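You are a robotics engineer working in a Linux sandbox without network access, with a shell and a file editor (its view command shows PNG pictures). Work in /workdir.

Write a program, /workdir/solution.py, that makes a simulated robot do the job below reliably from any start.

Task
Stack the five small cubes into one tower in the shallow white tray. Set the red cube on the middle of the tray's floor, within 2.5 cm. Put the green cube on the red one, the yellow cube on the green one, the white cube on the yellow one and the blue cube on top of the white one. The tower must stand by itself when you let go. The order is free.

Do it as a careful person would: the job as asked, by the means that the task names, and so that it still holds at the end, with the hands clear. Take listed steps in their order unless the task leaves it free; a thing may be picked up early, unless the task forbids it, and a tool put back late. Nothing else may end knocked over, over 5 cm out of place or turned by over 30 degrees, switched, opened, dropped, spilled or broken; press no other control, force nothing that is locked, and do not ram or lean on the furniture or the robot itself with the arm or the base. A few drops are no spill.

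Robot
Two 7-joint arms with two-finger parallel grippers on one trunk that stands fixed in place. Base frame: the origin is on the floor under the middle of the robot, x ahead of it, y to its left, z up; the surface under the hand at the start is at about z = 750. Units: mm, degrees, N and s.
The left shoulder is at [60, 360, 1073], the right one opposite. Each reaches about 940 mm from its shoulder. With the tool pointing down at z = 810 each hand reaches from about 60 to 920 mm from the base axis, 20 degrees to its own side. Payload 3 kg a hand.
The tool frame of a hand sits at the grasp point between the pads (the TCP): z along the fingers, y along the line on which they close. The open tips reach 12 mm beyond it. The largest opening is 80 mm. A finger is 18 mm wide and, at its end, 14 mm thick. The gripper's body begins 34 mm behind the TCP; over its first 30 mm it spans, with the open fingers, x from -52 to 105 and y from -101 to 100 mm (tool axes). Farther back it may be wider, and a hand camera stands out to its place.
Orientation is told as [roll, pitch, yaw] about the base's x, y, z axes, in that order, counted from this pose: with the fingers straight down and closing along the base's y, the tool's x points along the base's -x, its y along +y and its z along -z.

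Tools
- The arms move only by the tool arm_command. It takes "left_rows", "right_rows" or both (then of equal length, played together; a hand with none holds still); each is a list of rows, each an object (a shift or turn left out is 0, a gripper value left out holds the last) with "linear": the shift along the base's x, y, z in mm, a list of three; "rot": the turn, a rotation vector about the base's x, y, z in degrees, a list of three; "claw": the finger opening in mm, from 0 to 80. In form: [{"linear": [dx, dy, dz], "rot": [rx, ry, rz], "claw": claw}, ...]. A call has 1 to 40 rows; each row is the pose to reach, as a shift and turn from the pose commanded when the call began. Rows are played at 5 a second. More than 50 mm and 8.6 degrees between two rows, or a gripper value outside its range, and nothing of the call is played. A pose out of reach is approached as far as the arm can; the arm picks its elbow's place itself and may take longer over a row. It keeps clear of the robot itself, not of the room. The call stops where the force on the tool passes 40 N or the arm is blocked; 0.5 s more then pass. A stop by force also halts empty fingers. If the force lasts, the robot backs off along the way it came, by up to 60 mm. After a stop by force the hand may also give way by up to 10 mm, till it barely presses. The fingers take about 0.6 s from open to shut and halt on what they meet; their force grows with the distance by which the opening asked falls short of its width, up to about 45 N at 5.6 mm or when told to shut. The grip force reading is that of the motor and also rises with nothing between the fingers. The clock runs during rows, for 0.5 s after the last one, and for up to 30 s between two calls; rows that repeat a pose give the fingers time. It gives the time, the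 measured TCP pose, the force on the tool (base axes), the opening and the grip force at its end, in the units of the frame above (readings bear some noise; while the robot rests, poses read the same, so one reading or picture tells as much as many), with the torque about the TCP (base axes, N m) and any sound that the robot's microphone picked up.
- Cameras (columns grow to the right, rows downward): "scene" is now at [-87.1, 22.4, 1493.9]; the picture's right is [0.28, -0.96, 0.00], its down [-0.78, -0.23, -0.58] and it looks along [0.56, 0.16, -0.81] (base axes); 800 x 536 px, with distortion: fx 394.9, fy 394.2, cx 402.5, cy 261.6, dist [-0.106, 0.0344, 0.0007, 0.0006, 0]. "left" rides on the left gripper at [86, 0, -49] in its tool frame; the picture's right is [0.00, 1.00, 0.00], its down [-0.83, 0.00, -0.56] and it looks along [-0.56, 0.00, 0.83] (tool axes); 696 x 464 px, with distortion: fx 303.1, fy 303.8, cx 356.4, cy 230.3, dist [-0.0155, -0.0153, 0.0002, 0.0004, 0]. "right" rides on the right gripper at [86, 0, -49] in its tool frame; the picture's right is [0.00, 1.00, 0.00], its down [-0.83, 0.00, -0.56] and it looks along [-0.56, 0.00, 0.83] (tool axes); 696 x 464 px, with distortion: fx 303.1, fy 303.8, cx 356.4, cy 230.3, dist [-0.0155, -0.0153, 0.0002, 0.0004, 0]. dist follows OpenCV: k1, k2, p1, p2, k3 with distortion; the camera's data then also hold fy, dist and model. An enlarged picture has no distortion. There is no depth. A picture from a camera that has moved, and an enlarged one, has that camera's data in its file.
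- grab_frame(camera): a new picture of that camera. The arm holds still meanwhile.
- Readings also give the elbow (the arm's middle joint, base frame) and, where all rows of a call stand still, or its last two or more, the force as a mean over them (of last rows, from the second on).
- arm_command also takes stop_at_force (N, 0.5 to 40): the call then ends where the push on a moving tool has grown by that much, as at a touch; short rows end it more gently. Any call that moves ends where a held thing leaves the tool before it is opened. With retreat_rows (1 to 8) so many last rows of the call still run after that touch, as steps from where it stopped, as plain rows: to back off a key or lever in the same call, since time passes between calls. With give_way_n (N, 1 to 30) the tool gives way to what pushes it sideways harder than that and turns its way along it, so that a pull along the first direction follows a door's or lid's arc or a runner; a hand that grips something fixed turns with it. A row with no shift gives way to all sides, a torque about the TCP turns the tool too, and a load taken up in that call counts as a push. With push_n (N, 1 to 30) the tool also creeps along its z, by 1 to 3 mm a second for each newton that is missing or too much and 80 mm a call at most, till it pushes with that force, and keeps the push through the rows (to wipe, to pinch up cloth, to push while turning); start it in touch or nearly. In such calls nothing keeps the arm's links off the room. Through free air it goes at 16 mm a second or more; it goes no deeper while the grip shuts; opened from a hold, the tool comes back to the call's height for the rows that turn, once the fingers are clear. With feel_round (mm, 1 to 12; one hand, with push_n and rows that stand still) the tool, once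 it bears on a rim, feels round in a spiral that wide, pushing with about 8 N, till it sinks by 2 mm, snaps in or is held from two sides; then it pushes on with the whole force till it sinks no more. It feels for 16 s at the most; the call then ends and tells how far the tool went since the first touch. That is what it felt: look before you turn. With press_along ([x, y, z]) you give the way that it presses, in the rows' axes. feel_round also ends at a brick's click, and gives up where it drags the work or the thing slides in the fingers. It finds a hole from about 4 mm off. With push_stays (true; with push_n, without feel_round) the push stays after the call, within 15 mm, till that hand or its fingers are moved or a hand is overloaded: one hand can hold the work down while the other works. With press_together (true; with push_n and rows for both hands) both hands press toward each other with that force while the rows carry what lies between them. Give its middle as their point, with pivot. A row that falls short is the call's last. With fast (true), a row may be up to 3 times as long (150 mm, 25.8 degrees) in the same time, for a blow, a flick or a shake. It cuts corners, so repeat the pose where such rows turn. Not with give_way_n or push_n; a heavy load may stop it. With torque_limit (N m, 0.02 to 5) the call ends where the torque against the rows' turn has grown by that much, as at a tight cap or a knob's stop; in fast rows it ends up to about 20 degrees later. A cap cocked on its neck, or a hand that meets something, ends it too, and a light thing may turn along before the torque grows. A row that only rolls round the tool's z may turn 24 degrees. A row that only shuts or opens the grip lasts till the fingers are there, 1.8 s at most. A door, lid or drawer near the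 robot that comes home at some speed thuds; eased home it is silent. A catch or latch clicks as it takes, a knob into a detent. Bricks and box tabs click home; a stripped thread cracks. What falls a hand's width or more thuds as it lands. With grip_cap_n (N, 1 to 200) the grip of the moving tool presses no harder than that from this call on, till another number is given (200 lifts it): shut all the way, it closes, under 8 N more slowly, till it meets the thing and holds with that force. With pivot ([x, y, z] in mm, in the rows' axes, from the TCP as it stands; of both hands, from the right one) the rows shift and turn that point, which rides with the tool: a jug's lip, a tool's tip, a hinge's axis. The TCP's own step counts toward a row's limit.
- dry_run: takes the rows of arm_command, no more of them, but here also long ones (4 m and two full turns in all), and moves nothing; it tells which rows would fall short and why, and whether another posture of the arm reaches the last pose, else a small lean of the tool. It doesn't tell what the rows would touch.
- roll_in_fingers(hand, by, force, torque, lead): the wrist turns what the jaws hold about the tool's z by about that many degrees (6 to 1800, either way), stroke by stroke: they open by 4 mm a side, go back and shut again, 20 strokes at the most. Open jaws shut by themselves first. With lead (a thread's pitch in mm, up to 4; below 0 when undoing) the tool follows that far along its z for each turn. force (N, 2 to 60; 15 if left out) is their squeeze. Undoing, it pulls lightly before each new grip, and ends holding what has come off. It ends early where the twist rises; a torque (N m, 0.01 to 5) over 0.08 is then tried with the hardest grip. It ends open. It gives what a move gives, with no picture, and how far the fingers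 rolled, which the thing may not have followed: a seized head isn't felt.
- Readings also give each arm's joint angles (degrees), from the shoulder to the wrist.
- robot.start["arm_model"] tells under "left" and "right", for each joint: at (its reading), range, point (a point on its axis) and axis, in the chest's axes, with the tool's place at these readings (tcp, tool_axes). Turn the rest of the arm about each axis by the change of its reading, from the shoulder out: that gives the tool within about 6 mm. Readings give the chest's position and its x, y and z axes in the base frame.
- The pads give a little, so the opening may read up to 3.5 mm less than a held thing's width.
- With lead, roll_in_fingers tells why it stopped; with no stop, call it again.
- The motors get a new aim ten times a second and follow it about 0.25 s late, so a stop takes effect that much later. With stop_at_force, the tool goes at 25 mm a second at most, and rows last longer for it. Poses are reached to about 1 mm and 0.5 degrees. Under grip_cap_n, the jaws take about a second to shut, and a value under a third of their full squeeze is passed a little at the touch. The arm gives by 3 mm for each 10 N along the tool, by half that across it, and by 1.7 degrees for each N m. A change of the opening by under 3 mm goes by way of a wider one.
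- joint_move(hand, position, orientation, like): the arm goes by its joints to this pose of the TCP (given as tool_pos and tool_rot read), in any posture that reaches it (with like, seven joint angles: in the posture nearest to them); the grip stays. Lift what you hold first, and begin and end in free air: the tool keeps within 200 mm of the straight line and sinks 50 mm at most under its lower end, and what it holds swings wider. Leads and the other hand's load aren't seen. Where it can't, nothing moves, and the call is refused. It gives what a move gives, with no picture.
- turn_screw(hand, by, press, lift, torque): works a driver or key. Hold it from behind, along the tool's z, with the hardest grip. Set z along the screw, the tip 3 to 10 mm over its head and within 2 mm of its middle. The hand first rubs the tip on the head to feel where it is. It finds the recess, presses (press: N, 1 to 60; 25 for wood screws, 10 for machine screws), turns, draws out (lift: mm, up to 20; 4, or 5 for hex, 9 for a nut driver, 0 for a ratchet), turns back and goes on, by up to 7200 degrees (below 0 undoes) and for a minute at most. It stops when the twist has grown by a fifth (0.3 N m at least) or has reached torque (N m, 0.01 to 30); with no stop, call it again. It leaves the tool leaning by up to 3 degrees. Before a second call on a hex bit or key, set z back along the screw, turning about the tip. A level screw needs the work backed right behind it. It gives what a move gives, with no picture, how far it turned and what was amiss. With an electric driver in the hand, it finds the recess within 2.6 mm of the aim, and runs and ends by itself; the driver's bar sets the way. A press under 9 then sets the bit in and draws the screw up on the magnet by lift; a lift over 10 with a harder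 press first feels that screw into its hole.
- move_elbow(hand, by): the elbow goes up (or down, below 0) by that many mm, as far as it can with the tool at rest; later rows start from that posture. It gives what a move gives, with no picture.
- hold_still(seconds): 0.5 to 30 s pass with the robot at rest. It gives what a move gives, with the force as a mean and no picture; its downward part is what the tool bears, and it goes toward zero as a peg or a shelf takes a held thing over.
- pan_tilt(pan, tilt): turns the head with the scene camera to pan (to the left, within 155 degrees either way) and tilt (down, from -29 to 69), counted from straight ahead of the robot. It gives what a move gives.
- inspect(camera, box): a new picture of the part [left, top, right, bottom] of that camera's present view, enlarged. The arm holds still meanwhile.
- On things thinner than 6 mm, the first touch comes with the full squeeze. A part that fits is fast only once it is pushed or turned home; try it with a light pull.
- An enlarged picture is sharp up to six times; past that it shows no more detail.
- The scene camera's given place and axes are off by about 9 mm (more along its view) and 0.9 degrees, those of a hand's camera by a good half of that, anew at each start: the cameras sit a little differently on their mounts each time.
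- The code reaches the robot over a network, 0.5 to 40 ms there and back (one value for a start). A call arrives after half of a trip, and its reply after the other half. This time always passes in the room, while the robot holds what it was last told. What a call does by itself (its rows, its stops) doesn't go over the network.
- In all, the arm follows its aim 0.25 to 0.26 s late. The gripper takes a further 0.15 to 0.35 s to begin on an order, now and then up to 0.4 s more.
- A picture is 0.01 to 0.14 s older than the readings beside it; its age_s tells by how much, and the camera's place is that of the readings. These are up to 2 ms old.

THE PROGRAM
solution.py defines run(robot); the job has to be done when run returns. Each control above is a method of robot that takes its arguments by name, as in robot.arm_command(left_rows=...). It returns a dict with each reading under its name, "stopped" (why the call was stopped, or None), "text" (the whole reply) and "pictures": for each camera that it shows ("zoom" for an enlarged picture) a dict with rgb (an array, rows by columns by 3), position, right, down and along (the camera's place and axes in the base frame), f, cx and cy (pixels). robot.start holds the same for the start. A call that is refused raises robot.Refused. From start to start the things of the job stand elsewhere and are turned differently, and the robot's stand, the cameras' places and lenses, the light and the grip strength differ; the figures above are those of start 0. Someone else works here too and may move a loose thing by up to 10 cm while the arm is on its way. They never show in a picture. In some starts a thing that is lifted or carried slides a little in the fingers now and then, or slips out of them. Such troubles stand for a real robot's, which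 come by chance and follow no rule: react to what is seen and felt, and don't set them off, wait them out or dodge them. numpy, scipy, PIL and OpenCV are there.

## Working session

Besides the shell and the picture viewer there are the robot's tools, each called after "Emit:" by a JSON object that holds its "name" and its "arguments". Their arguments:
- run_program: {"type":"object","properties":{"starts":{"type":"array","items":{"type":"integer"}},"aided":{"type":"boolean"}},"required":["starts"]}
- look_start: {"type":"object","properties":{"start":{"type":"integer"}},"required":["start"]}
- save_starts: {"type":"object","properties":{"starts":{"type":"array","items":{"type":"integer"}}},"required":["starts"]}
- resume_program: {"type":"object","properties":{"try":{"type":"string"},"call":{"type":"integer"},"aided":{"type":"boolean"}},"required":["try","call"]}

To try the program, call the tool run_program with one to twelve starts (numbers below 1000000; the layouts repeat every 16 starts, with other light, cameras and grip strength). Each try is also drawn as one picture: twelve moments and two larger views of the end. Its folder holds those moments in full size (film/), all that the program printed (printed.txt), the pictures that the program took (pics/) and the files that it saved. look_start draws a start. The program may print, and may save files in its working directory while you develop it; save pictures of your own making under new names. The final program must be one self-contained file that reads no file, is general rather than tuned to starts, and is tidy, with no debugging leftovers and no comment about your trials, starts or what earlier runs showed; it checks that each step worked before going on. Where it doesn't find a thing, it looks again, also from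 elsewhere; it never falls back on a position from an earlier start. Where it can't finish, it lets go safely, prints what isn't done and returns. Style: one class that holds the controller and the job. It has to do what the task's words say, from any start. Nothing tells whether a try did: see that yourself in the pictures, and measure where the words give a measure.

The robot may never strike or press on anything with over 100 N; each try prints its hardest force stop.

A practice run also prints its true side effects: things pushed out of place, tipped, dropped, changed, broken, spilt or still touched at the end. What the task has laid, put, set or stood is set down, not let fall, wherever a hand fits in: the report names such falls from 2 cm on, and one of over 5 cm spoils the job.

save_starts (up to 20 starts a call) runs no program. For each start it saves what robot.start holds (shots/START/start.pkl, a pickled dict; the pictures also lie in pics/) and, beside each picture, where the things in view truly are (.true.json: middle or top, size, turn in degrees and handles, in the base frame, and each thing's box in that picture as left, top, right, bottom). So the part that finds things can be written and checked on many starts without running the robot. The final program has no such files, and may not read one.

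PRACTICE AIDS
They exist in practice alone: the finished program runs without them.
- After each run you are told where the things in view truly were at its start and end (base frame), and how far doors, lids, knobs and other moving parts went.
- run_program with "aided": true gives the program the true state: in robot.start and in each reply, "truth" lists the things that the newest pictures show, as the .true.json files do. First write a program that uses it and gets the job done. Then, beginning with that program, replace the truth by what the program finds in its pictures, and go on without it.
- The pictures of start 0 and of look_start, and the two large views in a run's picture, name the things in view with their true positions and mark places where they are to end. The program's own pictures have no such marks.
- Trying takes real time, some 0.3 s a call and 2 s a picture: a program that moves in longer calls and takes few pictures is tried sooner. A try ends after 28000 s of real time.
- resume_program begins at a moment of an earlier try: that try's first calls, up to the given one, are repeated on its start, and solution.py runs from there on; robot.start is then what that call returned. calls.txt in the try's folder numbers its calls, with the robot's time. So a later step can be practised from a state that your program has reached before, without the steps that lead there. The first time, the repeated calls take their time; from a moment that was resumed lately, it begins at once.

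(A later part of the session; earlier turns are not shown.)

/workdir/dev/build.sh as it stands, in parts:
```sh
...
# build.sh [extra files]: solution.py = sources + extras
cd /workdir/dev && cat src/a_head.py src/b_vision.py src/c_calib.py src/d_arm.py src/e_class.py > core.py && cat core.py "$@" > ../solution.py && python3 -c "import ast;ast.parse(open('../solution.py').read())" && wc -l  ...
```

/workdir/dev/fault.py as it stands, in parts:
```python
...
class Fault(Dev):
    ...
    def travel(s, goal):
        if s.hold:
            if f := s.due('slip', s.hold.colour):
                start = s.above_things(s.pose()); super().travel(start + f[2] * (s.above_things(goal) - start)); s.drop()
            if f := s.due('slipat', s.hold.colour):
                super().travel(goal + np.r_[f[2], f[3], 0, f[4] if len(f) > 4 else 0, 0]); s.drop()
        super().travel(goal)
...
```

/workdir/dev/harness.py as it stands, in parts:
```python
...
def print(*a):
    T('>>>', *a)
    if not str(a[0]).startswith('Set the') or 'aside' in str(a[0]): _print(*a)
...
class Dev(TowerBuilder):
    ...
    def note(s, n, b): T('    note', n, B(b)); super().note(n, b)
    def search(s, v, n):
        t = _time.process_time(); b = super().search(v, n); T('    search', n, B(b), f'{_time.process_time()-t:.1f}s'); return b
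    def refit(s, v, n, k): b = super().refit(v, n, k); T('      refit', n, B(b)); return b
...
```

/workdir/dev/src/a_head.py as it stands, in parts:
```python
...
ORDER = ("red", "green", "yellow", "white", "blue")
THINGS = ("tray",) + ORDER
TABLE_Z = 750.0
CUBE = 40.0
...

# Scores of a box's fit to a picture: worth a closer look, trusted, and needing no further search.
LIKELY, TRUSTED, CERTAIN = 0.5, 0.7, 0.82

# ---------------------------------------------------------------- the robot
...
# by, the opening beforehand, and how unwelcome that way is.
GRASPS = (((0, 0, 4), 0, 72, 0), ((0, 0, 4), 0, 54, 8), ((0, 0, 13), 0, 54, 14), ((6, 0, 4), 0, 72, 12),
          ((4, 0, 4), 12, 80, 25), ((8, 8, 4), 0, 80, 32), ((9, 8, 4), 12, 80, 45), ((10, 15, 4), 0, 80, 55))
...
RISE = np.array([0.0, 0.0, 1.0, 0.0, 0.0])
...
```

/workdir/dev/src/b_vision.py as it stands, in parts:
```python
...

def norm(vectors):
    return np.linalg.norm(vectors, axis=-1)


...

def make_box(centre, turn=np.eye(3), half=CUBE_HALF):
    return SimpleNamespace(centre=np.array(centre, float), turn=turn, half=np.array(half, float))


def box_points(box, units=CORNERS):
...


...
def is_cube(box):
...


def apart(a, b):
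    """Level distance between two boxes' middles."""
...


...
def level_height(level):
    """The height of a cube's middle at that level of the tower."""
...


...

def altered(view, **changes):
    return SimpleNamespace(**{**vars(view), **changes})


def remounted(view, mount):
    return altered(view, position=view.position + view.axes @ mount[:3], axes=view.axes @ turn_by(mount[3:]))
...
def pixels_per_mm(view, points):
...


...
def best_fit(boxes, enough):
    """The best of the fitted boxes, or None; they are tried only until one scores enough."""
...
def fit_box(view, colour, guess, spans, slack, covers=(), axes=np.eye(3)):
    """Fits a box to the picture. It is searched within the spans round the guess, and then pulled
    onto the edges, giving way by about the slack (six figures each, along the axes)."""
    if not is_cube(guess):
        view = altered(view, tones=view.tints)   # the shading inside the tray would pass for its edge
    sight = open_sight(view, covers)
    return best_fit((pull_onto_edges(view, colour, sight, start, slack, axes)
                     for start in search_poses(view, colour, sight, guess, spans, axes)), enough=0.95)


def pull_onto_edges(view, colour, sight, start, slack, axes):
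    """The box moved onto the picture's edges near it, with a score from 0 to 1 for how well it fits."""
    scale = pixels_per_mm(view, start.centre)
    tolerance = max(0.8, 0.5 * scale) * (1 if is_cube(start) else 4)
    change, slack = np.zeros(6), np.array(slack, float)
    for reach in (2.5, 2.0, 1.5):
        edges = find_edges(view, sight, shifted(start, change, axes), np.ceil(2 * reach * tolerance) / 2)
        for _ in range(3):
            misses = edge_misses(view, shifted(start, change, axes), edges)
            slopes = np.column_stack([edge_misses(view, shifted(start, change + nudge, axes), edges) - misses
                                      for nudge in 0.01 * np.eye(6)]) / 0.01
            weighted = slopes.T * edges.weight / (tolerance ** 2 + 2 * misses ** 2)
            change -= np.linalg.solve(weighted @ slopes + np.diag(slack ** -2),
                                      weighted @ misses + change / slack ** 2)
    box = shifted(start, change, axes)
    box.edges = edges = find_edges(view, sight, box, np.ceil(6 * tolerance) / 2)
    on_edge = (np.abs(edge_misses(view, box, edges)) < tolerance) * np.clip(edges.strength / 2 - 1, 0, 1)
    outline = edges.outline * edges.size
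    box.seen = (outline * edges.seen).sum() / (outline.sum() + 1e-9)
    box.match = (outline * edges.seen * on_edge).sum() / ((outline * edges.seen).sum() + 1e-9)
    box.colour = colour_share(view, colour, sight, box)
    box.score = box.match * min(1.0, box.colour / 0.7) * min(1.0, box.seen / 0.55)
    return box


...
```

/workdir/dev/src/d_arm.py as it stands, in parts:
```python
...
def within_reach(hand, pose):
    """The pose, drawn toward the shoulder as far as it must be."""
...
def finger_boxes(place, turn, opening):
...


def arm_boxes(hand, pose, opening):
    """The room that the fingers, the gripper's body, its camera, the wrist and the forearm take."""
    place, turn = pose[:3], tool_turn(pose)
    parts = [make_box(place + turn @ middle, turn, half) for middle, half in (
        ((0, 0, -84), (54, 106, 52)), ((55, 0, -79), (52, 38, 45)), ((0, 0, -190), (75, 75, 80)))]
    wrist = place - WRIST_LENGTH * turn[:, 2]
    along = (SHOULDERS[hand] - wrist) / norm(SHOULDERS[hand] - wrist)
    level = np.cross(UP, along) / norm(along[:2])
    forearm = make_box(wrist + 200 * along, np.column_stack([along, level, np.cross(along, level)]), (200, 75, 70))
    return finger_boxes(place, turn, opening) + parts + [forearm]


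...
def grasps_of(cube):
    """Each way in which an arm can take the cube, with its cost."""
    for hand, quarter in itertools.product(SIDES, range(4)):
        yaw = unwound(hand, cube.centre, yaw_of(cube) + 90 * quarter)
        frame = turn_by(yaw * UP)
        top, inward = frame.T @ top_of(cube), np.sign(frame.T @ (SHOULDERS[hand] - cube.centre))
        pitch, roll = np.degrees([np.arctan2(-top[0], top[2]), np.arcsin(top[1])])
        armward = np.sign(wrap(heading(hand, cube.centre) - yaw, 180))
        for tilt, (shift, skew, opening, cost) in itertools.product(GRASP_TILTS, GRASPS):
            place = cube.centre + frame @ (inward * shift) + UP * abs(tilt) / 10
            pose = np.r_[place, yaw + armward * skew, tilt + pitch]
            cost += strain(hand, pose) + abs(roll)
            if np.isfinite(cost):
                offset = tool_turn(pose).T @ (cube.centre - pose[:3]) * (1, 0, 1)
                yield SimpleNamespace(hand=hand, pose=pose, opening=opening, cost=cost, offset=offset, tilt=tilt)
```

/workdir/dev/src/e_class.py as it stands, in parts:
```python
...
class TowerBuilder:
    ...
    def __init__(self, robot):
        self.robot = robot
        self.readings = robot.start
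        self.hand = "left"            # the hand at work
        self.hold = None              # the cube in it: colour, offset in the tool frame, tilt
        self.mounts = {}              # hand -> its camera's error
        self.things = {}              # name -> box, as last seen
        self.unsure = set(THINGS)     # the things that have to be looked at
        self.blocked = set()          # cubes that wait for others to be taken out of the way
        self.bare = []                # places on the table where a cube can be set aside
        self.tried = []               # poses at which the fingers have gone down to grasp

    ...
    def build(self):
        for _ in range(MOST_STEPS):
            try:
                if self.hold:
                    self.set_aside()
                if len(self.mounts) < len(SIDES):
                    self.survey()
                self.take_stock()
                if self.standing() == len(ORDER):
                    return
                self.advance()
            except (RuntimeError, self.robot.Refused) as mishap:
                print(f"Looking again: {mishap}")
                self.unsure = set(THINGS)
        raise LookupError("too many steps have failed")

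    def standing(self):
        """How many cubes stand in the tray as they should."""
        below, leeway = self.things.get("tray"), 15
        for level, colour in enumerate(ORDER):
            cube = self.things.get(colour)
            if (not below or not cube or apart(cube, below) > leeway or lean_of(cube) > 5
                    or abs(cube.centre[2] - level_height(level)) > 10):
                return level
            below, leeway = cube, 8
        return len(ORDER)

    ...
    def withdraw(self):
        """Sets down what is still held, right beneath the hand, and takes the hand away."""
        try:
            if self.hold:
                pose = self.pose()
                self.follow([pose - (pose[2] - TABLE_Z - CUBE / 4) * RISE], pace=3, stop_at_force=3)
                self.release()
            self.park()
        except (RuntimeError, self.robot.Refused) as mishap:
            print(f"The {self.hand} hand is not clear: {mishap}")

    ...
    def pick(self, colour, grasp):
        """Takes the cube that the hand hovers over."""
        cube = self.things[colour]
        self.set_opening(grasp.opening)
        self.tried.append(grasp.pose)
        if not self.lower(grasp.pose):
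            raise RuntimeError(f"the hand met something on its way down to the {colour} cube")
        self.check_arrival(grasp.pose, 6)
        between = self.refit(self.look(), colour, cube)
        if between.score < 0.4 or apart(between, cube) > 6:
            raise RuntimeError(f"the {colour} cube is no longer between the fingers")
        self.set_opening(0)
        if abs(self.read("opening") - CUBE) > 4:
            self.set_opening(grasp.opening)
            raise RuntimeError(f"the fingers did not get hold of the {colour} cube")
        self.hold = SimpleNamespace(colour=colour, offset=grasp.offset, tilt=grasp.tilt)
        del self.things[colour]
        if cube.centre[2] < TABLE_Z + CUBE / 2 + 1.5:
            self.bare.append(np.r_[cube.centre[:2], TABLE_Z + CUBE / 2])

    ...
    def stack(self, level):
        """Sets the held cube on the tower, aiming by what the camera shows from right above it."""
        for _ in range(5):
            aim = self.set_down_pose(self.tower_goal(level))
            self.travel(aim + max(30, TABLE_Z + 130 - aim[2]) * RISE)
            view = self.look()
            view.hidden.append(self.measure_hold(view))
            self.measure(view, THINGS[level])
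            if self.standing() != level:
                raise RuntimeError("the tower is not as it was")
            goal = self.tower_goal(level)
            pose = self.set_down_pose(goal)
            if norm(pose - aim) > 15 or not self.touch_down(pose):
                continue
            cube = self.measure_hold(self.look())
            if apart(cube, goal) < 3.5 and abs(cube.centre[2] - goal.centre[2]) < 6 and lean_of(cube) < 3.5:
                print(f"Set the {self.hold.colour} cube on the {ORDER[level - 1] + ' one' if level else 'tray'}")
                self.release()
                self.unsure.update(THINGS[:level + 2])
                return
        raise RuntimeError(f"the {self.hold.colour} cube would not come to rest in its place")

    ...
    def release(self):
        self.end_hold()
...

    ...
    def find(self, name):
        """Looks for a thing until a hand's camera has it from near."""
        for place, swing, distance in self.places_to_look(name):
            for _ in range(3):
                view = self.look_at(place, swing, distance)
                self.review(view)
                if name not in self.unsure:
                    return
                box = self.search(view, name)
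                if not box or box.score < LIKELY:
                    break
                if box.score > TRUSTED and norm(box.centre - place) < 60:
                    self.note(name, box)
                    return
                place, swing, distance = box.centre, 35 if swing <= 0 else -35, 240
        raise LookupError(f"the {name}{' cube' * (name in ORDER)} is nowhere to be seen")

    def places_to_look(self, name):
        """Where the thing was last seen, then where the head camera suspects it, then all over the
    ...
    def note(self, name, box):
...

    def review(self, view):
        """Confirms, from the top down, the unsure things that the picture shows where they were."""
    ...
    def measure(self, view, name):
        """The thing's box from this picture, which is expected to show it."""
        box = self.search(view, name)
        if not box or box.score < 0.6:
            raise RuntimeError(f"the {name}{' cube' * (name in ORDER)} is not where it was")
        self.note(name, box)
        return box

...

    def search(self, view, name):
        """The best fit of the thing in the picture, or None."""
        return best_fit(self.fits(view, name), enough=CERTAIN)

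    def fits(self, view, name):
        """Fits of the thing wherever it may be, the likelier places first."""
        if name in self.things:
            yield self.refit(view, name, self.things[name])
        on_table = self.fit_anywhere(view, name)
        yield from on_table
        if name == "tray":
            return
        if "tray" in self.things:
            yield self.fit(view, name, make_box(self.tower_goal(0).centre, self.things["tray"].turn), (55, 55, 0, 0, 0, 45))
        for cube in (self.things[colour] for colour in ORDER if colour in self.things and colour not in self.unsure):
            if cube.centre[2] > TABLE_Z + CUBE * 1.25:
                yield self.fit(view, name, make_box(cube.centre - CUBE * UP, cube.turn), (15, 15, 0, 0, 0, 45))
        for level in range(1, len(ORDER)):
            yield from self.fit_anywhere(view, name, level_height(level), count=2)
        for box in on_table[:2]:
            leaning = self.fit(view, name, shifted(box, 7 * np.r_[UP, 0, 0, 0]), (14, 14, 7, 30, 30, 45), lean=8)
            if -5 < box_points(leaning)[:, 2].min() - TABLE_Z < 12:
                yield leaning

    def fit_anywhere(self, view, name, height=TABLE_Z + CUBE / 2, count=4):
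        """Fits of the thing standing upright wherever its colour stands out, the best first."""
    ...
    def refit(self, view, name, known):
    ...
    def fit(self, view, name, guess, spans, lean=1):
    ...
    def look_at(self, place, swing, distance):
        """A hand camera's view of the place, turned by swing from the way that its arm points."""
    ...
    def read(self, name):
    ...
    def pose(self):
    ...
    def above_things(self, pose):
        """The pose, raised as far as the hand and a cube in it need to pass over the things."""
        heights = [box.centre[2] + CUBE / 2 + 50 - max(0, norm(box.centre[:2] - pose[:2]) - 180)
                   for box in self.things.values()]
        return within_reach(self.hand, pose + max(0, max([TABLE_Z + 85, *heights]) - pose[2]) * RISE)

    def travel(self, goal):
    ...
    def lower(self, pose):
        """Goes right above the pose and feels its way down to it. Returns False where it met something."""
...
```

```bash
cd /workdir/dev && cp -r src src_v3 && python3 - <<'EOF'
def sub(p,*pairs):
    s=open(p).read()
    for a,b in pairs:
        assert s.count(a)==1,(p,s.count(a),a)
        s=s.replace(a,b)
    open(p,'w').write(s)
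sub('src/a_head.py',
("""# Scores of a box's fit to a picture: worth a closer look, trusted, and needing no further search.
LIKELY, TRUSTED, CERTAIN = 0.5, 0.7, 0.82
""","""# Scores of a box's fit to a picture: worth a closer look, enough where the thing is expected, enough
# where a second picture agrees, and enough by itself.
LIKELY, FAIR, TRUSTED, CERTAIN = 0.5, 0.6, 0.7, 0.83
"""),
("((0, 0, 13), 0, 54, 14)","((0, 0, 16), 0, 54, 14)"))
sub('src/b_vision.py',
("""    scale = pixels_per_mm(view, start.centre)
    tolerance""","""    scale = pixels_per_mm(view, start.centre)
    tolerance"""),
("""    if not is_cube(guess):
        view = altered(view, tones=view.tints)""","""    if ((box_points(guess) - view.position) @ view.axes[:, 2]).max() < 60 + max(spans[:3]):
        return altered(guess, score=0.0, seen=0.0)   # not in front of the camera
    if not is_cube(guess):
        view = altered(view, tones=view.tints)"""),
("""def altered(view, **changes):
    return SimpleNamespace(**{**vars(view), **changes})


""",""),
("""def make_box(centre""","""def altered(record, **changes):
    return SimpleNamespace(**{**vars(record), **changes})


def make_box(centre"""),
)
sub('src/d_arm.py',
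('''"""The room that the fingers, the gripper's body, its camera, the wrist and the forearm take."""''',
 '''"""The room that the fingers, open and shut on a cube, the gripper's body, its camera, the wrist
    and the forearm take."""'''),
("return finger_boxes(place, turn, opening) + parts + [forearm]","return finger_boxes(place, turn, opening) + finger_boxes(place, turn, CUBE) + parts + [forearm]"),
("yield SimpleNamespace(hand=hand, pose=pose, opening=opening, cost=cost, offset=offset, tilt=tilt)",
 "yield SimpleNamespace(hand=hand, pose=pose, opening=opening, skew=skew, cost=cost,\n                                      offset=offset, tilt=tilt)"))
sub('src/e_class.py',
("""        self.blocked = set() ""","""        self.stacked = set()          # the cubes that the hand has set down on the tower
        self.blocked = set() """),
("except (RuntimeError, self.robot.Refused) as mishap:\n                print(f\"Looking","except (RuntimeError, ValueError, self.robot.Refused) as mishap:\n                print(f\"Looking"),
("""            if (not below or not cube or apart(cube, below)""","""            if (colour not in self.stacked or apart(cube, below)"""),
("if abs(self.read(\"opening\") - CUBE) > 4:","if not -4 < self.read(\"opening\") - CUBE < 1.2 + grasp.skew / 4:"),
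("the fingers did not get hold of the {colour} cube\")","the fingers did not close on the {colour} cube alone\")"),
("""        del self.things[colour]
""","""        self.stacked.discard(colour)
        del self.things[colour]
"""),
("self.travel(aim + max(30, TABLE_Z + 130 - aim[2]) * RISE)","""self.travel(aim + 30 * RISE)
            if self.pose()[2] > aim[2] + 45 and not self.lower(aim + 40 * RISE):
                raise RuntimeError("something stands in the way")"""),
("""                self.release()
                self.unsure.update(THINGS""","""                self.stacked.add(self.hold.colour)
                self.release()
                self.unsure.update(THINGS"""),
('''        """Looks for a thing until a hand's camera has it from near."""
        for place, swing, distance in self.places_to_look(name):
            for _ in range(3):
                view = self.look_at(place, swing, distance)
                self.review(view)
                if name not in self.unsure:
                    return
                box = self.search(view, name)
                if not box or box.score < LIKELY:
                    break
                if box.score > TRUSTED and norm(box.centre - place) < 60:
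                    self.note(name, box)
                    return
                place, swing, distance = box.centre, 35 if swing <= 0 else -35, 240
        raise LookupError(f"the {name}{' cube' * (name in ORDER)} is nowhere to be seen")
''','''        """Looks for a thing until a hand's camera has it from near, following up what looks like it."""
        earlier, box = [], None
        for place, swing, distance in self.places_to_look(name):
            for _ in range(3):
                view = self.look_at(place, swing, distance)
                self.review(view)
                if name not in self.unsure:
                    return
                box = self.search(view, name, hint=box)
                if not box or box.score < LIKELY:
                    break
                if norm(box.centre - place) < 60 and self.beyond_doubt(name, box, earlier):
                    self.note(name, box)
                    return
                earlier.append(view)
                place, swing, distance = box.centre, 35 if swing <= 0 else -35, 240
        raise LookupError(f"{title(name)} is nowhere to be seen")

    def beyond_doubt(self, name, box, earlier):
        """Whether the fit is good enough by itself, or one of the earlier views bears it out."""
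        others = (self.fit(view, name, box, (5, 5, 0, 0, 0, 5)) for view in earlier)
        return box.score > CERTAIN or box.score > TRUSTED and any(
            other.score > FAIR and norm(other.centre - box.centre) < 6 for other in others)
'''),
("""        if not box or box.score < 0.6:
            raise RuntimeError(f"the {name}{' cube' * (name in ORDER)} is not where it was")""",
"""        if not box or box.score < FAIR:
            raise RuntimeError(f"{title(name)} is not where it was")"""),
("""    def search(self, view, name):
        \"\"\"The best fit of the thing in the picture, or None.\"\"\"
        return best_fit(self.fits(view, name), enough=CERTAIN)

    def fits(self, view, name):
        \"\"\"Fits of the thing wherever it may be, the likelier places first.\"\"\"
        if name in self.things:
            yield self.refit(view, name, self.things[name])
""","""    def search(self, view, name, hint=None):
        \"\"\"The best fit of the thing in the picture, or None.\"\"\"
        return best_fit(self.fits(view, name, hint), enough=CERTAIN)

    def fits(self, view, name, hint):
        \"\"\"Fits of the thing wherever it may be, the likelier places first and the odd ones marked down.\"\"\"
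        yield from (self.refit(view, name, guess) for guess in (self.things.get(name), hint) if guess)
"""),
("""            yield from self.fit_anywhere(view, name, level_height(level), count=2)
""","""            for box in self.fit_anywhere(view, name, level_height(level), count=2):
                yield altered(box, score=0.85 * box.score)
"""),
("                yield leaning\n","                yield altered(leaning, score=0.85 * leaning.score)\n"),
("""        heights = [box.centre[2] + CUBE / 2 + 50 - max(0, norm(box.centre[:2] - pose[:2]) - 180)
                   for box in self.things.values()]
        return within_reach(self.hand, pose + max(0, max([TABLE_Z + 85, *heights]) - pose[2]) * RISE)
""","""        tops = [box.centre[2] + CUBE / 2 - max(0, norm(box.centre[:2] - pose[:2]) - 180)
                for box in self.things.values()]
        height = max([TABLE_Z + 35, *tops]) + 46 + (norm(self.hold.offset) if self.hold else 4)
        return within_reach(self.hand, pose + max(0, height - pose[2]) * RISE)
"""),
)
sub('src/b_vision.py',("def norm(vectors):",'''def title(name):
    return f"the {name} cube" if name in ORDER else f"the {name}"


def norm(vectors):'''))
sub('harness.py',("""    def search(s, v, n):
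        t = _time.process_time(); b = super().search(v, n)""","""    def search(s, v, n, **k):
        t = _time.process_time(); b = super().search(v, n, **k)"""))
EOF
cat > plans.txt <<'EOF'
{
12: [('slipat','white',0,50,20),('slipat','blue',-55,0)],
13: [('slipat','red',0,0),('slipat','green',0,62),('slipat','white',0,-45)],
14: [('traymoved','red',60,70,10),('slipat','white',10,24),('moved','blue',-60,60,30)],
15: [('slipat','red',48,0),('slipat','yellow',-20,45,30),('slipat','white',30,-48)],
0: [('traymoved','yellow',-50,60,10),('slipat','blue',8,8),('slip','white',0.6)],
1: [('slipat','green',-45,30),('slip','blue',0.0),('slide','yellow',10,-8,-15),('moved','white',50,-80,40)],
}
EOF
./build.sh harness.py fault.py
```

```text
1054 core.py
```

Emit:
{"name": "run_program", "arguments": {"starts": [28,13,14,31,16,17], "aided": true}}

```text
start 28: the program ran to its end; ended at 428 s after 246 calls; force stops 0; side effects: none; picture: runs/017_start28/film.png
truly, at the start (base frame, mm): small cube middle [508.0, 106.0, 770.0], turned 11.0 degrees; cube tray top [600.0, -100.0, 752.0], turned -94.0 degrees; small cube middle [767.0, -151.0, 770.0], turned -154.0 degrees; small cube middle [745.0, -248.0, 770.0], turned 99.0 degrees; small cube middle [623.0, 184.0, 770.0], turned 19.0 degrees; small blue cube middle [850.0, 161.0, 772.0], turned -113.0 degrees; cube tray middle [600.0, -100.0, 760.0], turned -90.0 degrees; white ribbon connector middle [746.0, 383.0, 753.0], turned -85.0 degrees; mini screwdriver middle [811.0, 181.0, 756.0], turned -106.0 degrees; white jumper ribbon middle [748.0, 458.0, 771.0]; near silicone mat middle [818.0, 163.0, 752.0], turned -88.0 degrees; purple jumper ribbon middle [776.0, 472.0, 774.0]; navy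 ribbon plug middle [753.0, 511.0, 768.0], turned -89.0 degrees; purple ribbon connector middle [816.0, 443.0, 753.0], turned -8.0 degrees; wired breadboard middle [791.0, 488.0, 756.0], turned -89.0 degrees; short capacitor middle [792.0, 502.0, 768.0], turned -89.0 degrees
truly, at the end (base frame, mm): small cube middle [598.0, -111.0, 774.0], turned 11.0 degrees; cube tray top [600.0, -100.0, 752.0], turned -94.0 degrees; small cube middle [598.0, -112.0, 814.0], turned -78.0 degrees; small cube middle [600.0, -112.0, 854.0], turned 101.0 degrees; small cube middle [599.0, -112.0, 894.0], turned 100.0 degrees; small blue cube middle [599.0, -111.0, 934.0], turned -80.0 degrees; white jumper ribbon middle [748.0, 458.0, 771.0]; white ribbon connector middle [746.0, 383.0, 753.0], turned -85.0 degrees
PLAN [('slipat', 'white', 0, 50, 20), ('slipat', 'blue', -55, 0)]
Looking again: the white cube slipped out of the fingers
Set the yellow cube aside
Set the green cube aside
Set the white cube aside
Looking again: the blue cube slipped out of the fingers
The tower stands: red, green, yellow, white, blue

start 13: the program ran to its end; ended at 503 s after 277 calls; force stops 0; side effects: white cube was dropped, not set down; red cube was dropped, not set down; small cube was let fall 5 cm into its place; picture: runs/017_start13/film.png
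truly, at the start (base frame, mm): small cube middle [503.0, 258.0, 770.0], turned -10.0 degrees; cube tray top [600.0, -100.0, 752.0], turned -94.0 degrees; small cube middle [780.0, -100.0, 770.0], turned -70.0 degrees; small cube middle [703.0, -300.0, 770.0], turned -110.0 degrees; small cube middle [625.0, 273.0, 770.0], turned 59.0 degrees; small blue cube middle [850.0, 161.0, 772.0], turned -113.0 degrees; white ribbon connector middle [746.0, 383.0, 753.0], turned -85.0 degrees; white jumper ribbon middle [748.0, 458.0, 771.0]; cube tray middle [600.0, -100.0, 760.0], turned -90.0 degrees; purple jumper ribbon middle [776.0, 472.0, 774.0]; navy ribbon plug middle [753.0, 511.0, 768.0], turned -89.0 degrees; violet ribbon plug middle [760.0, 506.0, 768.0], turned -89.0 degrees; white ribbon plug middle [771.0, 509.0, 768.0], turned -89.0 degrees; purple ribbon connector middle [816.0, 443.0, 753.0], turned -8.0 degrees; short capacitor middle [792.0, 502.0, 768.0], turned -89.0 degrees; wired breadboard middle [791.0, 488.0, 756.0], turned -89.0 degrees
truly, at the end (base frame, mm): small cube middle [597.0, -107.0, 774.0], turned 0.0 degrees; cube tray top [600.0, -100.0, 752.0], turned -94.0 degrees; small cube middle [596.0, -106.0, 814.0], turned -90.0 degrees; small cube middle [597.0, -106.0, 854.0], turned -90.0 degrees; small cube middle [597.0, -106.0, 894.0], turned 89.0 degrees; small blue cube middle [597.0, -108.0, 934.0], turned -91.0 degrees; white jumper ribbon middle [748.0, 458.0, 771.0]; white ribbon connector middle [746.0, 383.0, 753.0], turned -85.0 degrees
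truly, parts that move: parts scale tare button slides from 0 (shut) to 2 (open) mm: -0 at the start, -0 to -0 on the way, -0 at the end; coarse current knob turns from 0 (shut) to 270 (open) degrees: 27 at the start, 27 to 27 on the way, 27 at the end; fine current knob turns from 0 (shut) to 270 (open) degrees: 185 at the start, 185 to 185 on the way, 185 at the end
PLAN [('slipat', 'red', 0, 0), ('slipat', 'green', 0, 62), ('slipat', 'white', 0, -45)]
Looking again: the red cube slipped out of the fingers
Looking again: the green cube slipped out of the fingers
Looking again: the white cube slipped out of the fingers
Set the yellow cube aside
Set the white cube aside
The tower stands: red, green, yellow, white, blue

start 14: the program ran to its end; ended at 318 s after 188 calls; force stops 0; side effects: none; picture: runs/017_start14/film.png
truly, at the start (base frame, mm): small cube middle [455.0, 103.0, 770.0], turned -78.0 degrees; cube tray top [550.0, -50.0, 752.0], turned -94.0 degrees; small cube middle [759.0, -7.0, 770.0], turned -126.0 degrees; small cube middle [787.0, -203.0, 770.0], turned 130.0 degrees; small cube middle [535.0, 167.0, 770.0], turned -10.0 degrees; small blue cube middle [691.0, 169.0, 772.0], turned -103.0 degrees; cube tray middle [550.0, -50.0, 760.0], turned -90.0 degrees; mini screwdriver middle [761.0, 231.0, 756.0], turned -106.0 degrees; near silicone mat middle [768.0, 213.0, 752.0], turned -88.0 degrees; white ribbon connector middle [696.0, 433.0, 753.0], turned -85.0 degrees; white jumper ribbon middle [698.0, 508.0, 771.0]; purple jumper ribbon middle [726.0, 522.0, 774.0]; parts scale middle [725.0, -565.0, 759.0], turned -90.0 degrees; purple ribbon connector middle [766.0, 493.0, 753.0], turned -8.0 degrees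; violet ribbon plug middle [710.0, 556.0, 768.0], turned -89.0 degrees; navy ribbon plug middle [703.0, 561.0, 768.0], turned -89.0 degrees
truly, at the end (base frame, mm): small cube middle [551.0, -51.0, 774.0], turned -90.0 degrees; cube tray top [550.0, -50.0, 752.0], turned -94.0 degrees; small cube middle [551.0, -51.0, 814.0], turned -90.0 degrees; small cube middle [551.0, -51.0, 854.0], turned 90.0 degrees; small cube middle [552.0, -51.0, 894.0], turned 90.0 degrees; small blue cube middle [552.0, -52.0, 934.0], turned -91.0 degrees; white ribbon connector middle [696.0, 433.0, 753.0], turned -85.0 degrees; white jumper ribbon middle [698.0, 508.0, 771.0]; parts scale tare button middle [639.0, -620.0, 769.0], slid to -0.0 (shut 0.0, open 2.0); purple jumper ribbon middle [726.0, 522.0, 774.0]
truly, parts that move: parts scale tare button slides from 0 (shut) to 2 (open) mm: -0 at the start, -0 to -0 on the way, -0 at the end
PLAN [('traymoved', 'red', 60, 70, 10), ('slipat', 'white', 10, 24), ('moved', 'blue', -60, 60, 30)]
Looking again: the white cube slipped out of the fingers
Set the yellow cube aside
Set the white cube aside
The tower stands: red, green, yellow, white, blue

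start 31: the program ran to its end; ended at 437 s after 264 calls; force stops 0; side effects: white cube was dropped, not set down; small cube was let fall 4 cm into its place; picture: runs/017_start31/film.png
truly, at the start (base frame, mm): small cube middle [396.0, 149.0, 770.0], turned -139.0 degrees; cube tray top [500.0, -100.0, 752.0], turned -94.0 degrees; small cube middle [694.0, -102.0, 770.0], turned -6.0 degrees; small cube middle [815.0, -277.0, 770.0], turned 171.0 degrees; small cube middle [532.0, 261.0, 770.0], turned -147.0 degrees; small blue cube middle [750.0, 161.0, 772.0], turned -113.0 degrees; mini screwdriver middle [711.0, 181.0, 756.0], turned -106.0 degrees; near silicone mat middle [718.0, 163.0, 752.0], turned -88.0 degrees; cube tray middle [500.0, -100.0, 760.0], turned -90.0 degrees; white ribbon connector middle [646.0, 383.0, 753.0], turned -85.0 degrees; white jumper ribbon middle [648.0, 458.0, 771.0]; purple jumper ribbon middle [676.0, 472.0, 774.0]; purple ribbon connector middle [716.0, 443.0, 753.0], turned -8.0 degrees; rainbow jumper ribbon middle [746.0, 466.0, 778.0]; green craft mat middle [722.0, 464.0, 751.0], turned -89.0 degrees; wired breadboard middle [691.0, 488.0, 756.0], turned -89.0 degrees
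truly, at the end (base frame, mm): small cube middle [499.0, -98.0, 774.0], turned 4.0 degrees; cube tray top [499.0, -101.0, 752.0], turned -94.0 degrees; small cube middle [499.0, -98.0, 814.0], turned 4.0 degrees; small cube middle [498.0, -99.0, 854.0], turned -177.0 degrees; small cube middle [498.0, -99.0, 894.0], turned -177.0 degrees; small blue cube middle [498.0, -100.0, 934.0], turned -87.0 degrees; white jumper ribbon middle [648.0, 458.0, 771.0]; purple jumper ribbon middle [676.0, 472.0, 774.0]; wired breadboard middle [691.0, 488.0, 756.0], turned -89.0 degrees; cube tray middle [499.0, -101.0, 760.0], turned -90.0 degrees; navy jumper ribbon middle [730.0, 509.0, 792.0]; parts scale tare button middle [589.0, -670.0, 769.0], slid to -0.0 (shut 0.0, open 2.0); controller board middle [696.0, 542.0, 760.0], turned 91.0 degrees; green craft mat middle [722.0, 464.0, 751.0], turned -89.0 degrees; violet jumper ribbon middle [743.0, 494.0, 784.0]; rainbow jumper ribbon middle [746.0, 466.0, 778.0]
truly, parts that move: parts scale tare button slides from 0 (shut) to 2 (open) mm: -0 at the start, -0 to -0 on the way, -0 at the end
PLAN [('slipat', 'red', 48, 0), ('slipat', 'yellow', -20, 45, 30), ('slipat', 'white', 30, -48)]
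Looking again: the red cube slipped out of the fingers
Looking again: the yellow cube slipped out of the fingers
Looking again: the white cube slipped out of the fingers
Set the yellow cube aside
Set the green cube aside
Set the white cube aside
The tower stands: red, green, yellow, white, blue

start 16: the program ran to its end; ended at 292 s after 177 calls; force stops 0; side effects: none; picture: runs/017_start16/film.png
truly, at the start (base frame, mm): small cube middle [510.0, 158.0, 770.0], turned 157.0 degrees; cube tray top [550.0, -50.0, 752.0], turned -94.0 degrees; small cube middle [672.0, -43.0, 770.0], turned 39.0 degrees; small cube middle [749.0, -222.0, 770.0], turned -33.0 degrees; small cube middle [587.0, 345.0, 770.0], turned -53.0 degrees; small blue cube middle [822.0, 226.0, 773.0], turned -53.0 degrees; white ribbon connector middle [696.0, 433.0, 753.0], turned -85.0 degrees; mini screwdriver middle [761.0, 231.0, 756.0], turned -106.0 degrees; near silicone mat middle [768.0, 213.0, 752.0], turned -88.0 degrees; white jumper ribbon middle [698.0, 508.0, 771.0]; purple jumper ribbon middle [726.0, 522.0, 774.0]; purple ribbon connector middle [766.0, 493.0, 753.0], turned -8.0 degrees; cube tray middle [550.0, -50.0, 760.0], turned -90.0 degrees; violet ribbon plug middle [710.0, 556.0, 768.0], turned -89.0 degrees; navy ribbon plug middle [703.0, 561.0, 768.0], turned -89.0 degrees; white ribbon plug middle [721.0, 559.0, 768.0], turned -89.0 degrees
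truly, at the end (base frame, mm): small cube middle [550.0, -50.0, 774.0], turned -180.0 degrees; cube tray top [550.0, -50.0, 752.0], turned -94.0 degrees; small cube middle [551.0, -50.0, 814.0], turned 0.0 degrees; small cube middle [553.0, -51.0, 854.0], turned -91.0 degrees; small cube middle [553.0, -51.0, 894.0], turned -91.0 degrees; small blue cube middle [552.0, -51.0, 934.0], turned -91.0 degrees; white jumper ribbon middle [698.0, 508.0, 771.0]; parts scale tare button middle [639.0, -620.0, 769.0], slid to -0.0 (shut 0.0, open 2.0)
truly, parts that move: parts scale tare button slides from 0 (shut) to 2 (open) mm: -0 at the start, -0 to -0 on the way, -0 at the end; coarse current knob turns from 0 (shut) to 270 (open) degrees: 27 at the start, 27 to 27 on the way, 27 at the end; fine current knob turns from 0 (shut) to 270 (open) degrees: 185 at the start, 185 to 185 on the way, 185 at the end
PLAN [('traymoved', 'yellow', -50, 60, 10), ('slipat', 'blue', 8, 8), ('slip', 'white', 0.6)]
Looking again: the tower is not as it was
Set the yellow cube aside
Looking again: the white cube slipped out of the fingers
Looking again: the blue cube slipped out of the fingers
The tower stands: red, green, yellow, white, blue

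start 17: the program ran to its end; ended at 463 s after 283 calls; force stops 0; side effects: none; picture: runs/017_start17/film.png
truly, at the start (base frame, mm): small cube middle [488.0, 89.0, 770.0], turned 80.0 degrees; cube tray top [600.0, -100.0, 752.0], turned -94.0 degrees; small cube middle [851.0, -123.0, 770.0], turned -79.0 degrees; small cube middle [727.0, -200.0, 770.0], turned 40.0 degrees; small cube middle [589.0, 272.0, 770.0], turned 28.0 degrees; small blue cube middle [865.0, 186.0, 773.0], turned 4.0 degrees; cube tray middle [600.0, -100.0, 760.0], turned -90.0 degrees; white ribbon connector middle [746.0, 383.0, 753.0], turned -85.0 degrees; white jumper ribbon middle [748.0, 458.0, 771.0]; mini screwdriver middle [811.0, 181.0, 756.0], turned -106.0 degrees; purple jumper ribbon middle [776.0, 472.0, 774.0]; near silicone mat middle [818.0, 163.0, 752.0], turned -88.0 degrees; navy ribbon plug middle [753.0, 511.0, 768.0], turned -89.0 degrees; purple ribbon connector middle [816.0, 443.0, 753.0], turned -8.0 degrees; parts scale middle [775.0, -615.0, 759.0], turned -90.0 degrees; wired breadboard middle [791.0, 488.0, 756.0], turned -89.0 degrees
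truly, at the end (base frame, mm): small cube middle [599.0, -101.0, 774.0], turned 89.0 degrees; cube tray top [600.0, -100.0, 752.0], turned -94.0 degrees; small cube middle [599.0, -102.0, 814.0], turned -1.0 degrees; small cube middle [599.0, -102.0, 854.0], turned -1.0 degrees; small cube middle [598.0, -104.0, 894.0], turned 89.0 degrees; small blue cube middle [599.0, -104.0, 934.0], turned -1.0 degrees; white jumper ribbon middle [748.0, 458.0, 771.0]; white ribbon connector middle [746.0, 383.0, 753.0], turned -85.0 degrees
truly, parts that move: coarse current knob turns from 0 (shut) to 270 (open) degrees: 27 at the start, 27 to 27 on the way, 27 at the end; fine current knob turns from 0 (shut) to 270 (open) degrees: 185 at the start, 185 to 185 on the way, 185 at the end
PLAN [('slipat', 'green', -45, 30), ('slip', 'blue', 0.0), ('slide', 'yellow', 10, -8, -15), ('moved', 'white', 50, -80, 40)]
Looking again: the green cube slipped out of the fingers
Looking again: the blue cube slipped out of the fingers
Set the white cube aside
Set the yellow cube aside
Set the green cube aside
The tower stands: red, green, yellow, white, blue
```

```bash
cd /workdir/runs; for d in 017*; do echo "== $d"; grep 'search tray' $d/trace.txt | cut -c1-110; sed -n '/FAULT/,$p' $d/trace.txt | grep 'FAULT\|TRUTH\|search\|>>> Look\|^grasp' | awk '/FAULT/{p=1} /^grasp/{if(p&&!/cost [0-9]?[0-9] /)print; if(/cost [0-9]?[0-9] /)p=0; next} p' | sed "s/('small c', //g; s/('small b', //g; s/\.0//g; s/(m .*v /v /" | cut -c1-210 | grep -v ' s 1 \| s 10 ' ; done | head -150
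```

```text
== 017_start13
    search tray [599.1 -99.3 761.8] yaw 0.2 lean 0.1 s 1.00 (m 1.00 c 0.99 v 0.74) 0.0s
!!! FAULT ('slipat', 'red', 0, 0)
    TRUTH after drop [[572, -61, 774], 2, 90), [703, -300, 770], -20, 0), [625, 273, 770], -31, 0), [850, 161, 772], -23, 0), ('cube tr', [600, -100, 760], 0, 0)]
>>> Looking again: the red cube slipped out of the fingers
    search red [572.4 -61.5 771.6] yaw 1.8 lean 0.3 s 0.99 v 10) 0.3s
    search red [571.3 -60.3 773.9] yaw 1.1 lean 0.4 s 0.82 v 10) 2.4s
!!! FAULT ('slipat', 'green', 0, 62)
    TRUTH after drop [[597, -107, 774], 0, 90), [603, -52, 775], 3, 2), [703, -300, 770], -20, 0), [625, 273, 770], -31, 0), [850, 161, 772], -23, 0), ('cube tr', [600, -100, 760], 0, 0)]
>>> Looking again: the green cube slipped out of the fingers
    search green [605.  -51.3 773.1] yaw 3.7 lean 0.6 s 0.95 v 10) 0.5s
    search blue [849.1 161.3 772.1] yaw -22.3 lean 0.3 s 0.76 v 10) 2.7s
!!! FAULT ('slipat', 'white', 0, -45)
    TRUTH after drop [[597, -107, 774], 0, 90), [596, -106, 814], 0, 0), [596, -106, 854], 0, 0), [596, -150, 774], 0, 0), [850, 161, 772], -23, 0), ('cube tr', [600, -100, 760], 0, 0)]
>>> Looking again: the white cube slipped out of the fingers
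    search white [ 596.8 -151.4  775.8] yaw 2.8 lean 12.4 s 0.68 v 0.50) 2.9s
    search white [617.1 -51.8 770.2] yaw 0.2 lean 0 s 0.56 v 0.71) 3s
    search white [584.9  12.5 890.9] yaw -0.4 lean 0.6 s 0.65 v 10) 2.8s
    search white [ 594.9 -156.3  774.7] yaw -0.3 lean 2 s 0.75 v 0.75) 2.8s
    search white [ 566.  -137.9  773.5] yaw -0.5 lean 0.3 s 0.64 v 0.61) 2.8s
    search white [ 559.5 -150.3  784.2] yaw -2 lean 13.1 s 0.61 v 0.95) 2.9s
    search white [ 634.  -142.8  770.2] yaw -0.2 lean 0.6 s 0.78 v 0.65) 2.8s
    search white [ 564.1 -149.8  772.7] yaw 1.2 lean 2.4 s 0.65 v 10) 2.9s
    search white [ 563.8 -140.7  768.9] yaw -0.1 lean 1.2 s 0.66 v 0.65) 3s
    search white [ 613.7 -155.2  773.7] yaw -0.2 lean 1.3 s 0.59 v 0.80) 3.1s
    search white [564.7 -66.8 769.3] yaw 0.6 lean 0.5 s 0.68 v 0.63) 2.8s
    search white [ 598.5 -150.9  770.4] yaw 0.1 lean 0.5 s 0.64 v 0.59) 2.8s
    search white [ 610.1 -154.9  774.1] yaw -2.5 lean 0.3 s 0.67 v 0.76) 3.1s
    search white [564.3 -84.  769.4] yaw 0.6 lean 1 s 0.66 v 0.62) 3.3s
    search white [ 595.3 -149.3  774. ] yaw -1 lean 0.2 s 0.70 v 0.73) 3.4s
    search white [504.2 -34.4 850.4] yaw -0.2 lean 1.9 s 0.55 v 10) 2.6s
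    search white [ 619.  -151.9  770.5] yaw -0.7 lean 0.4 s 0.80 v 0.80) 3.2s
    search white [ 612.7 -147.7  777.4] yaw 3.2 lean 0.1 s 0.75 v 0.65) 3s
    search blue [849.2 161.4 772.7] yaw -22.6 lean 0.6 s 0.77 v 10) 2.7s
grasp white right [ 612.7 -147.7  796.    93.2   26. ] open 54 cost 367 direct True {'yellow'} stretch 492
grasp yellow right [ 595.9 -106.   856.7    0.9    0.2] open 72 cost 103 direct False set() stretch 504
grasp white right [ 612.7 -147.7  796.    93.2   26. ] open 54 cost 153 direct False set() stretch 492
    search white [ 596.1 -152.1  775.1] yaw 1.1 lean 0.9 s 0.72 v 10) 3.4s
== 017_start14
    search tray [550.2 -47.9 761. ] yaw -0.1 lean 0.0 s 0.75 (m 1.00 c 0.99 v 0.41) 0.2s
    search tray [550.  -48.6 762. ] yaw -0.2 lean 0.0 s 1.00 (m 1.00 c 0.99 v 0.75) 0.0s
!!! FAULT ('traymoved', 'red', 60, 70, 10)
!!! FAULT ('slipat', 'white', 10, 24)
    TRUTH after drop [[550, -51, 774], 0, 0), [551, -50, 814], -1, 0), [551, -50, 854], -1, 0), [560, -10, 774], 1, 180), [691, 169, 772], -13, 1), ('cube tr', [550, -50, 760], 0, 0)]
>>> Looking again: the white cube slipped out of the fingers
    search white [576.4 -10.2 766.7] yaw -2.2 lean 1 s 0.62 v 0.74) 2.8s
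grasp white right [561.6  -8.4 790.6  90.4 -30.2] open 54 cost 471 direct False {'yellow'} stretch 599
grasp yellow right [551.1 -49.1 857.   -0.8   0.4] open 72 cost 104 direct False set() stretch 492
grasp white right [561.6  -8.4 790.6  90.4 -30.2] open 54 cost 161 direct False set() stretch 599
!!! FAULT ('moved', 'blue', -60, 60, 30)
== 017_start16
    search tray [550.4 -50.3 762.9] yaw -0.4 lean 0.1 s 1.00 (m 1.00 c 0.94 v 0.74) 0.0s
    search tray [548.9 -82.  760.9] yaw -0.1 lean 0.0 s 0.48 (m 0.48 c 0.74 v 0.86) 0.4s
    search tray [550.2 -57.8 761.5] yaw -0.6 lean 0.0 s 0.61 (m 0.61 c 0.99 v 0.85) 0.5s
    search tray [548.3 -51.  761.4] yaw -0.3 lean 0.0 s 1.00 (m 1.00 c 1.00 v 0.87) 0.1s
!!! FAULT ('traymoved', 'yellow', -50, 60, 10)
!!! FAULT ('slip', 'white', 0.6)
    TRUTH after drop [[550, -50, 774], 0, 0), [551, -50, 814], 0, 0), [552, -51, 854], -1, 0), [566, 106, 770], 14, 0), [822, 226, 773], 37, 2), ('cube tr', [550, -50, 760], 0, 0)]
>>> Looking again: the white cube slipped out of the fingers
    search white [564.2 105.8 770.5] yaw 13.9 lean 0.6 s 0.98 v 10) 0.3s
!!! FAULT ('slipat', 'blue', 8, 8)
    TRUTH after drop [[550, -50, 774], 0, 0), [551, -50, 814], 0, 0), [553, -51, 854], -1, 0), [553, -51, 894], -1, 0), [565, -39, 934], 1, 0), ('cube tr', [550, -50, 760], 0, 0)]
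>>> Looking again: the blue cube slipped out of the fingers
    search blue [565.3 -39.8 933.9] yaw 1.3 lean 0.7 s 0.85 v 10) 1s
== 017_start17
    search tray [ 600.4 -100.2  761.9] yaw -0.3 lean 0.0 s 1.00 (m 1.00 c 0.99 v 0.75) 0.0s
    search tray [600.5 -99.3 762. ] yaw -0.8 lean 0.0 s 1.00 (m 1.00 c 0.98 v 0.74) 0.0s
!!! FAULT ('slipat', 'green', -45, 30)
    TRUTH after drop [[609, -110, 774], 5, 0), [600, -63, 774], 0, 90), [727, -200, 770], 40, 0), [589, 272, 770], 28, 0), [865, 186, 773], 4, 2), ('cube tr', [600, -100, 760], 0, 0)]
>>> Looking again: the green cube slipped out of the fingers
!!! FAULT ('slide', 'yellow', 10, -8, -15)
!!! FAULT ('moved', 'white', 50, -80, 40)
!!! FAULT ('slip', 'blue', 0)
    TRUTH after drop [[610, -110, 774], 5, 0), [609, -110, 814], 5, 90), [609, -111, 854], 4, 0), [609, -112, 894], 3, 0), [866, 185, 773], 4, 2)]
>>> Looking again: the blue cube slipped out of the fingers
    search blue [865.2 184.6 772. ] yaw 3.4 lean 1.3 s 0.82 v 10) 2.8s
    search blue [865.8 185.1 770.9] yaw 4.1 lean 2.1 s 0.95 v 10) 0.1s
grasp white right [ 607.5 -113.2  896.8    3.5    0. ] open 72 cost 105 direct False set() stretch 513
grasp yellow right [ 609.8 -111.4  858.8    3.3   -1. ] open 72 cost 103 direct False set() stretch 519
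grasp green right [ 609.9 -109.5  817.7    3.7   -0.6] open 72 cost 103 direct False set() stretch 520
== 017_start28
    search tray [ 599.9 -101.1  763.1] yaw 0.0 lean 0.0 s 1.00 (m 1.00 c 0.95 v 0.74) 0.0s
!!! FAULT ('slipat', 'white', 0, 50, 20)
    TRUTH after drop [[597, -111, 774], 11, 0), [600, -114, 814], 19, 0), [600, -106, 854], 14, 0), [610, -53, 782], -34, 37), [850, 161, 772], -23, 0), ('cube tr', [600, -100, 760], 0, 0)]
>>> Looking again: the white cube slipped out of the fingers
    search white [611.2 -54.8 779.3] yaw -34.8 lean 37.6 s 0.81 v 10) 2.6s
    search white [609.9 -54.2 782.7] yaw -33.9 lean 37.8 s 0.99 v 10) 0.1s
    search blue [852.2 160.5 772. ] yaw -21 lean 1.3 s 0.86 v 10) 0.4s
grasp yellow right [ 601.  -107.8  857.5   13.9    0.2] open 72 cost 102 direct False set() stretch 508
grasp white right [609.9 -54.2 790.7  56.1  -2.2] open 72 cost 425 direct False {'green'} stretch 553
grasp green right [ 600.3 -115.7  817.7   19.3   -0.3] open 72 cost 101 direct False set() stretch 508
    search green [ 599.1 -113.6  813.2] yaw 18.6 lean 0.5 s 0.98 v 10) 0.1s
grasp white right [609.9 -54.2 790.7  56.1  -2.2] open 72 cost 116 direct False set() stretch 553
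    search white [608.9 -54.  782.3] yaw -33.7 lean 37.6 s 0.93 v 0.78) 0.1s
!!! FAULT ('slipat', 'blue', -55, 0)
    TRUTH after drop [[598, -111, 774], 11, 0), [598, -112, 814], 12, 0), [600, -112, 854], 11, 0), [600, -112, 894], 10, 0), [477, -118, 771], 0, 93), ('cube tr', [600, -100, 760], 0, 0)]
>>> Looking again: the blue cube slipped out of the fingers
== 017_start31
    search tray [ 499.7 -101.6  761.2] yaw -0.1 lean 0.0 s 1.00 (m 1.00 c 1.00 v 1.00) 0.3s
    search tray [ 498.8 -100.3  761. ] yaw -0.3 lean 0.0 s 1.00 (m 1.00 c 0.99 v 0.75) 0.0s
!!! FAULT ('slipat', 'red', 48, 0)
    TRUTH after drop [[479, -98, 774], 5, 180), [694, -102, 770], -6, 0), [815, -277, 770], -9, 0), [532, 261, 770], 33, 0), [750, 161, 772], -23, 0), ('cube tr', [499, -100, 760], 0, 0)]
>>> Looking again: the red cube slipped out of the fingers
    search red [ 479.9 -100.   771.9] yaw 5.6 lean 0.5 s 0.96 v 10) 0.3s
    search red [479.7 -99.1 773.9] yaw 5.4 lean 0.2 s 0.84 v 10) 0.1s
!!! FAULT ('slipat', 'yellow', -20, 45, 30)
    TRUTH after drop [[499, -100, 774], 0, 180), [498, -103, 814], 4, 0), [510, 50, 770], -18, 90), [532, 261, 770], 33, 0), [750, 161, 772], -23, 0), ('cube tr', [499, -100, 760], 0, 0)]
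>>> Looking again: the yellow cube slipped out of the fingers
    search yellow [510.5  48.4 769. ] yaw -17.9 lean 0.7 s 0.97 v 10) 0.3s
!!! FAULT ('slipat', 'white', 30, -48)
    TRUTH after drop [[499, -98, 774], 4, 180), [496, -99, 814], 11, 0), [496, -100, 854], 10, 90), [522, -142, 774], -2, 90), [750, 161, 772], -23, 0), ('cube tr', [499, -101, 760], 0, 0)]
>>> Looking again: the white cube slipped out of the fingers
    search white [ 464.4 -146.6  771. ] yaw -1.1 lean 1.5 s 0.67 v 0.80) 2.9s
    search white [ 522.6 -143.8  772.3] yaw -1.5 lean 0.4 s 0.74 v 0.41) 3s
grasp white right [ 522.6 -143.8  788.3   88.5    0.4] open 54 cost 641 direct True {'yellow', 'green'} stretch 429
grasp yellow right [ 497.4 -101.3  856.3    9.9   -0.1] open 72 cost 105 direct False set() stretch 421
grasp white right [ 522.6 -143.8  788.3   88.5    0.4] open 54 cost 441 direct False {'green'} stretch 429
grasp green right [ 499.  -103.8  818.7    4.2   -0.6] open 72 cost 103 direct False set() stretch 425
    search green [496.8 -98.8 812.4] yaw 11.1 lean 0.3 s 0.95 v 10) 0.1s
grasp white right [ 522.6 -143.8  788.3   88.5    0.4] open 54 cost 132 direct False set() stretch 429
    search white [ 521.7 -142.5  772.6] yaw -1.7 lean 0.8 s 0.98 v 10) 0s
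```

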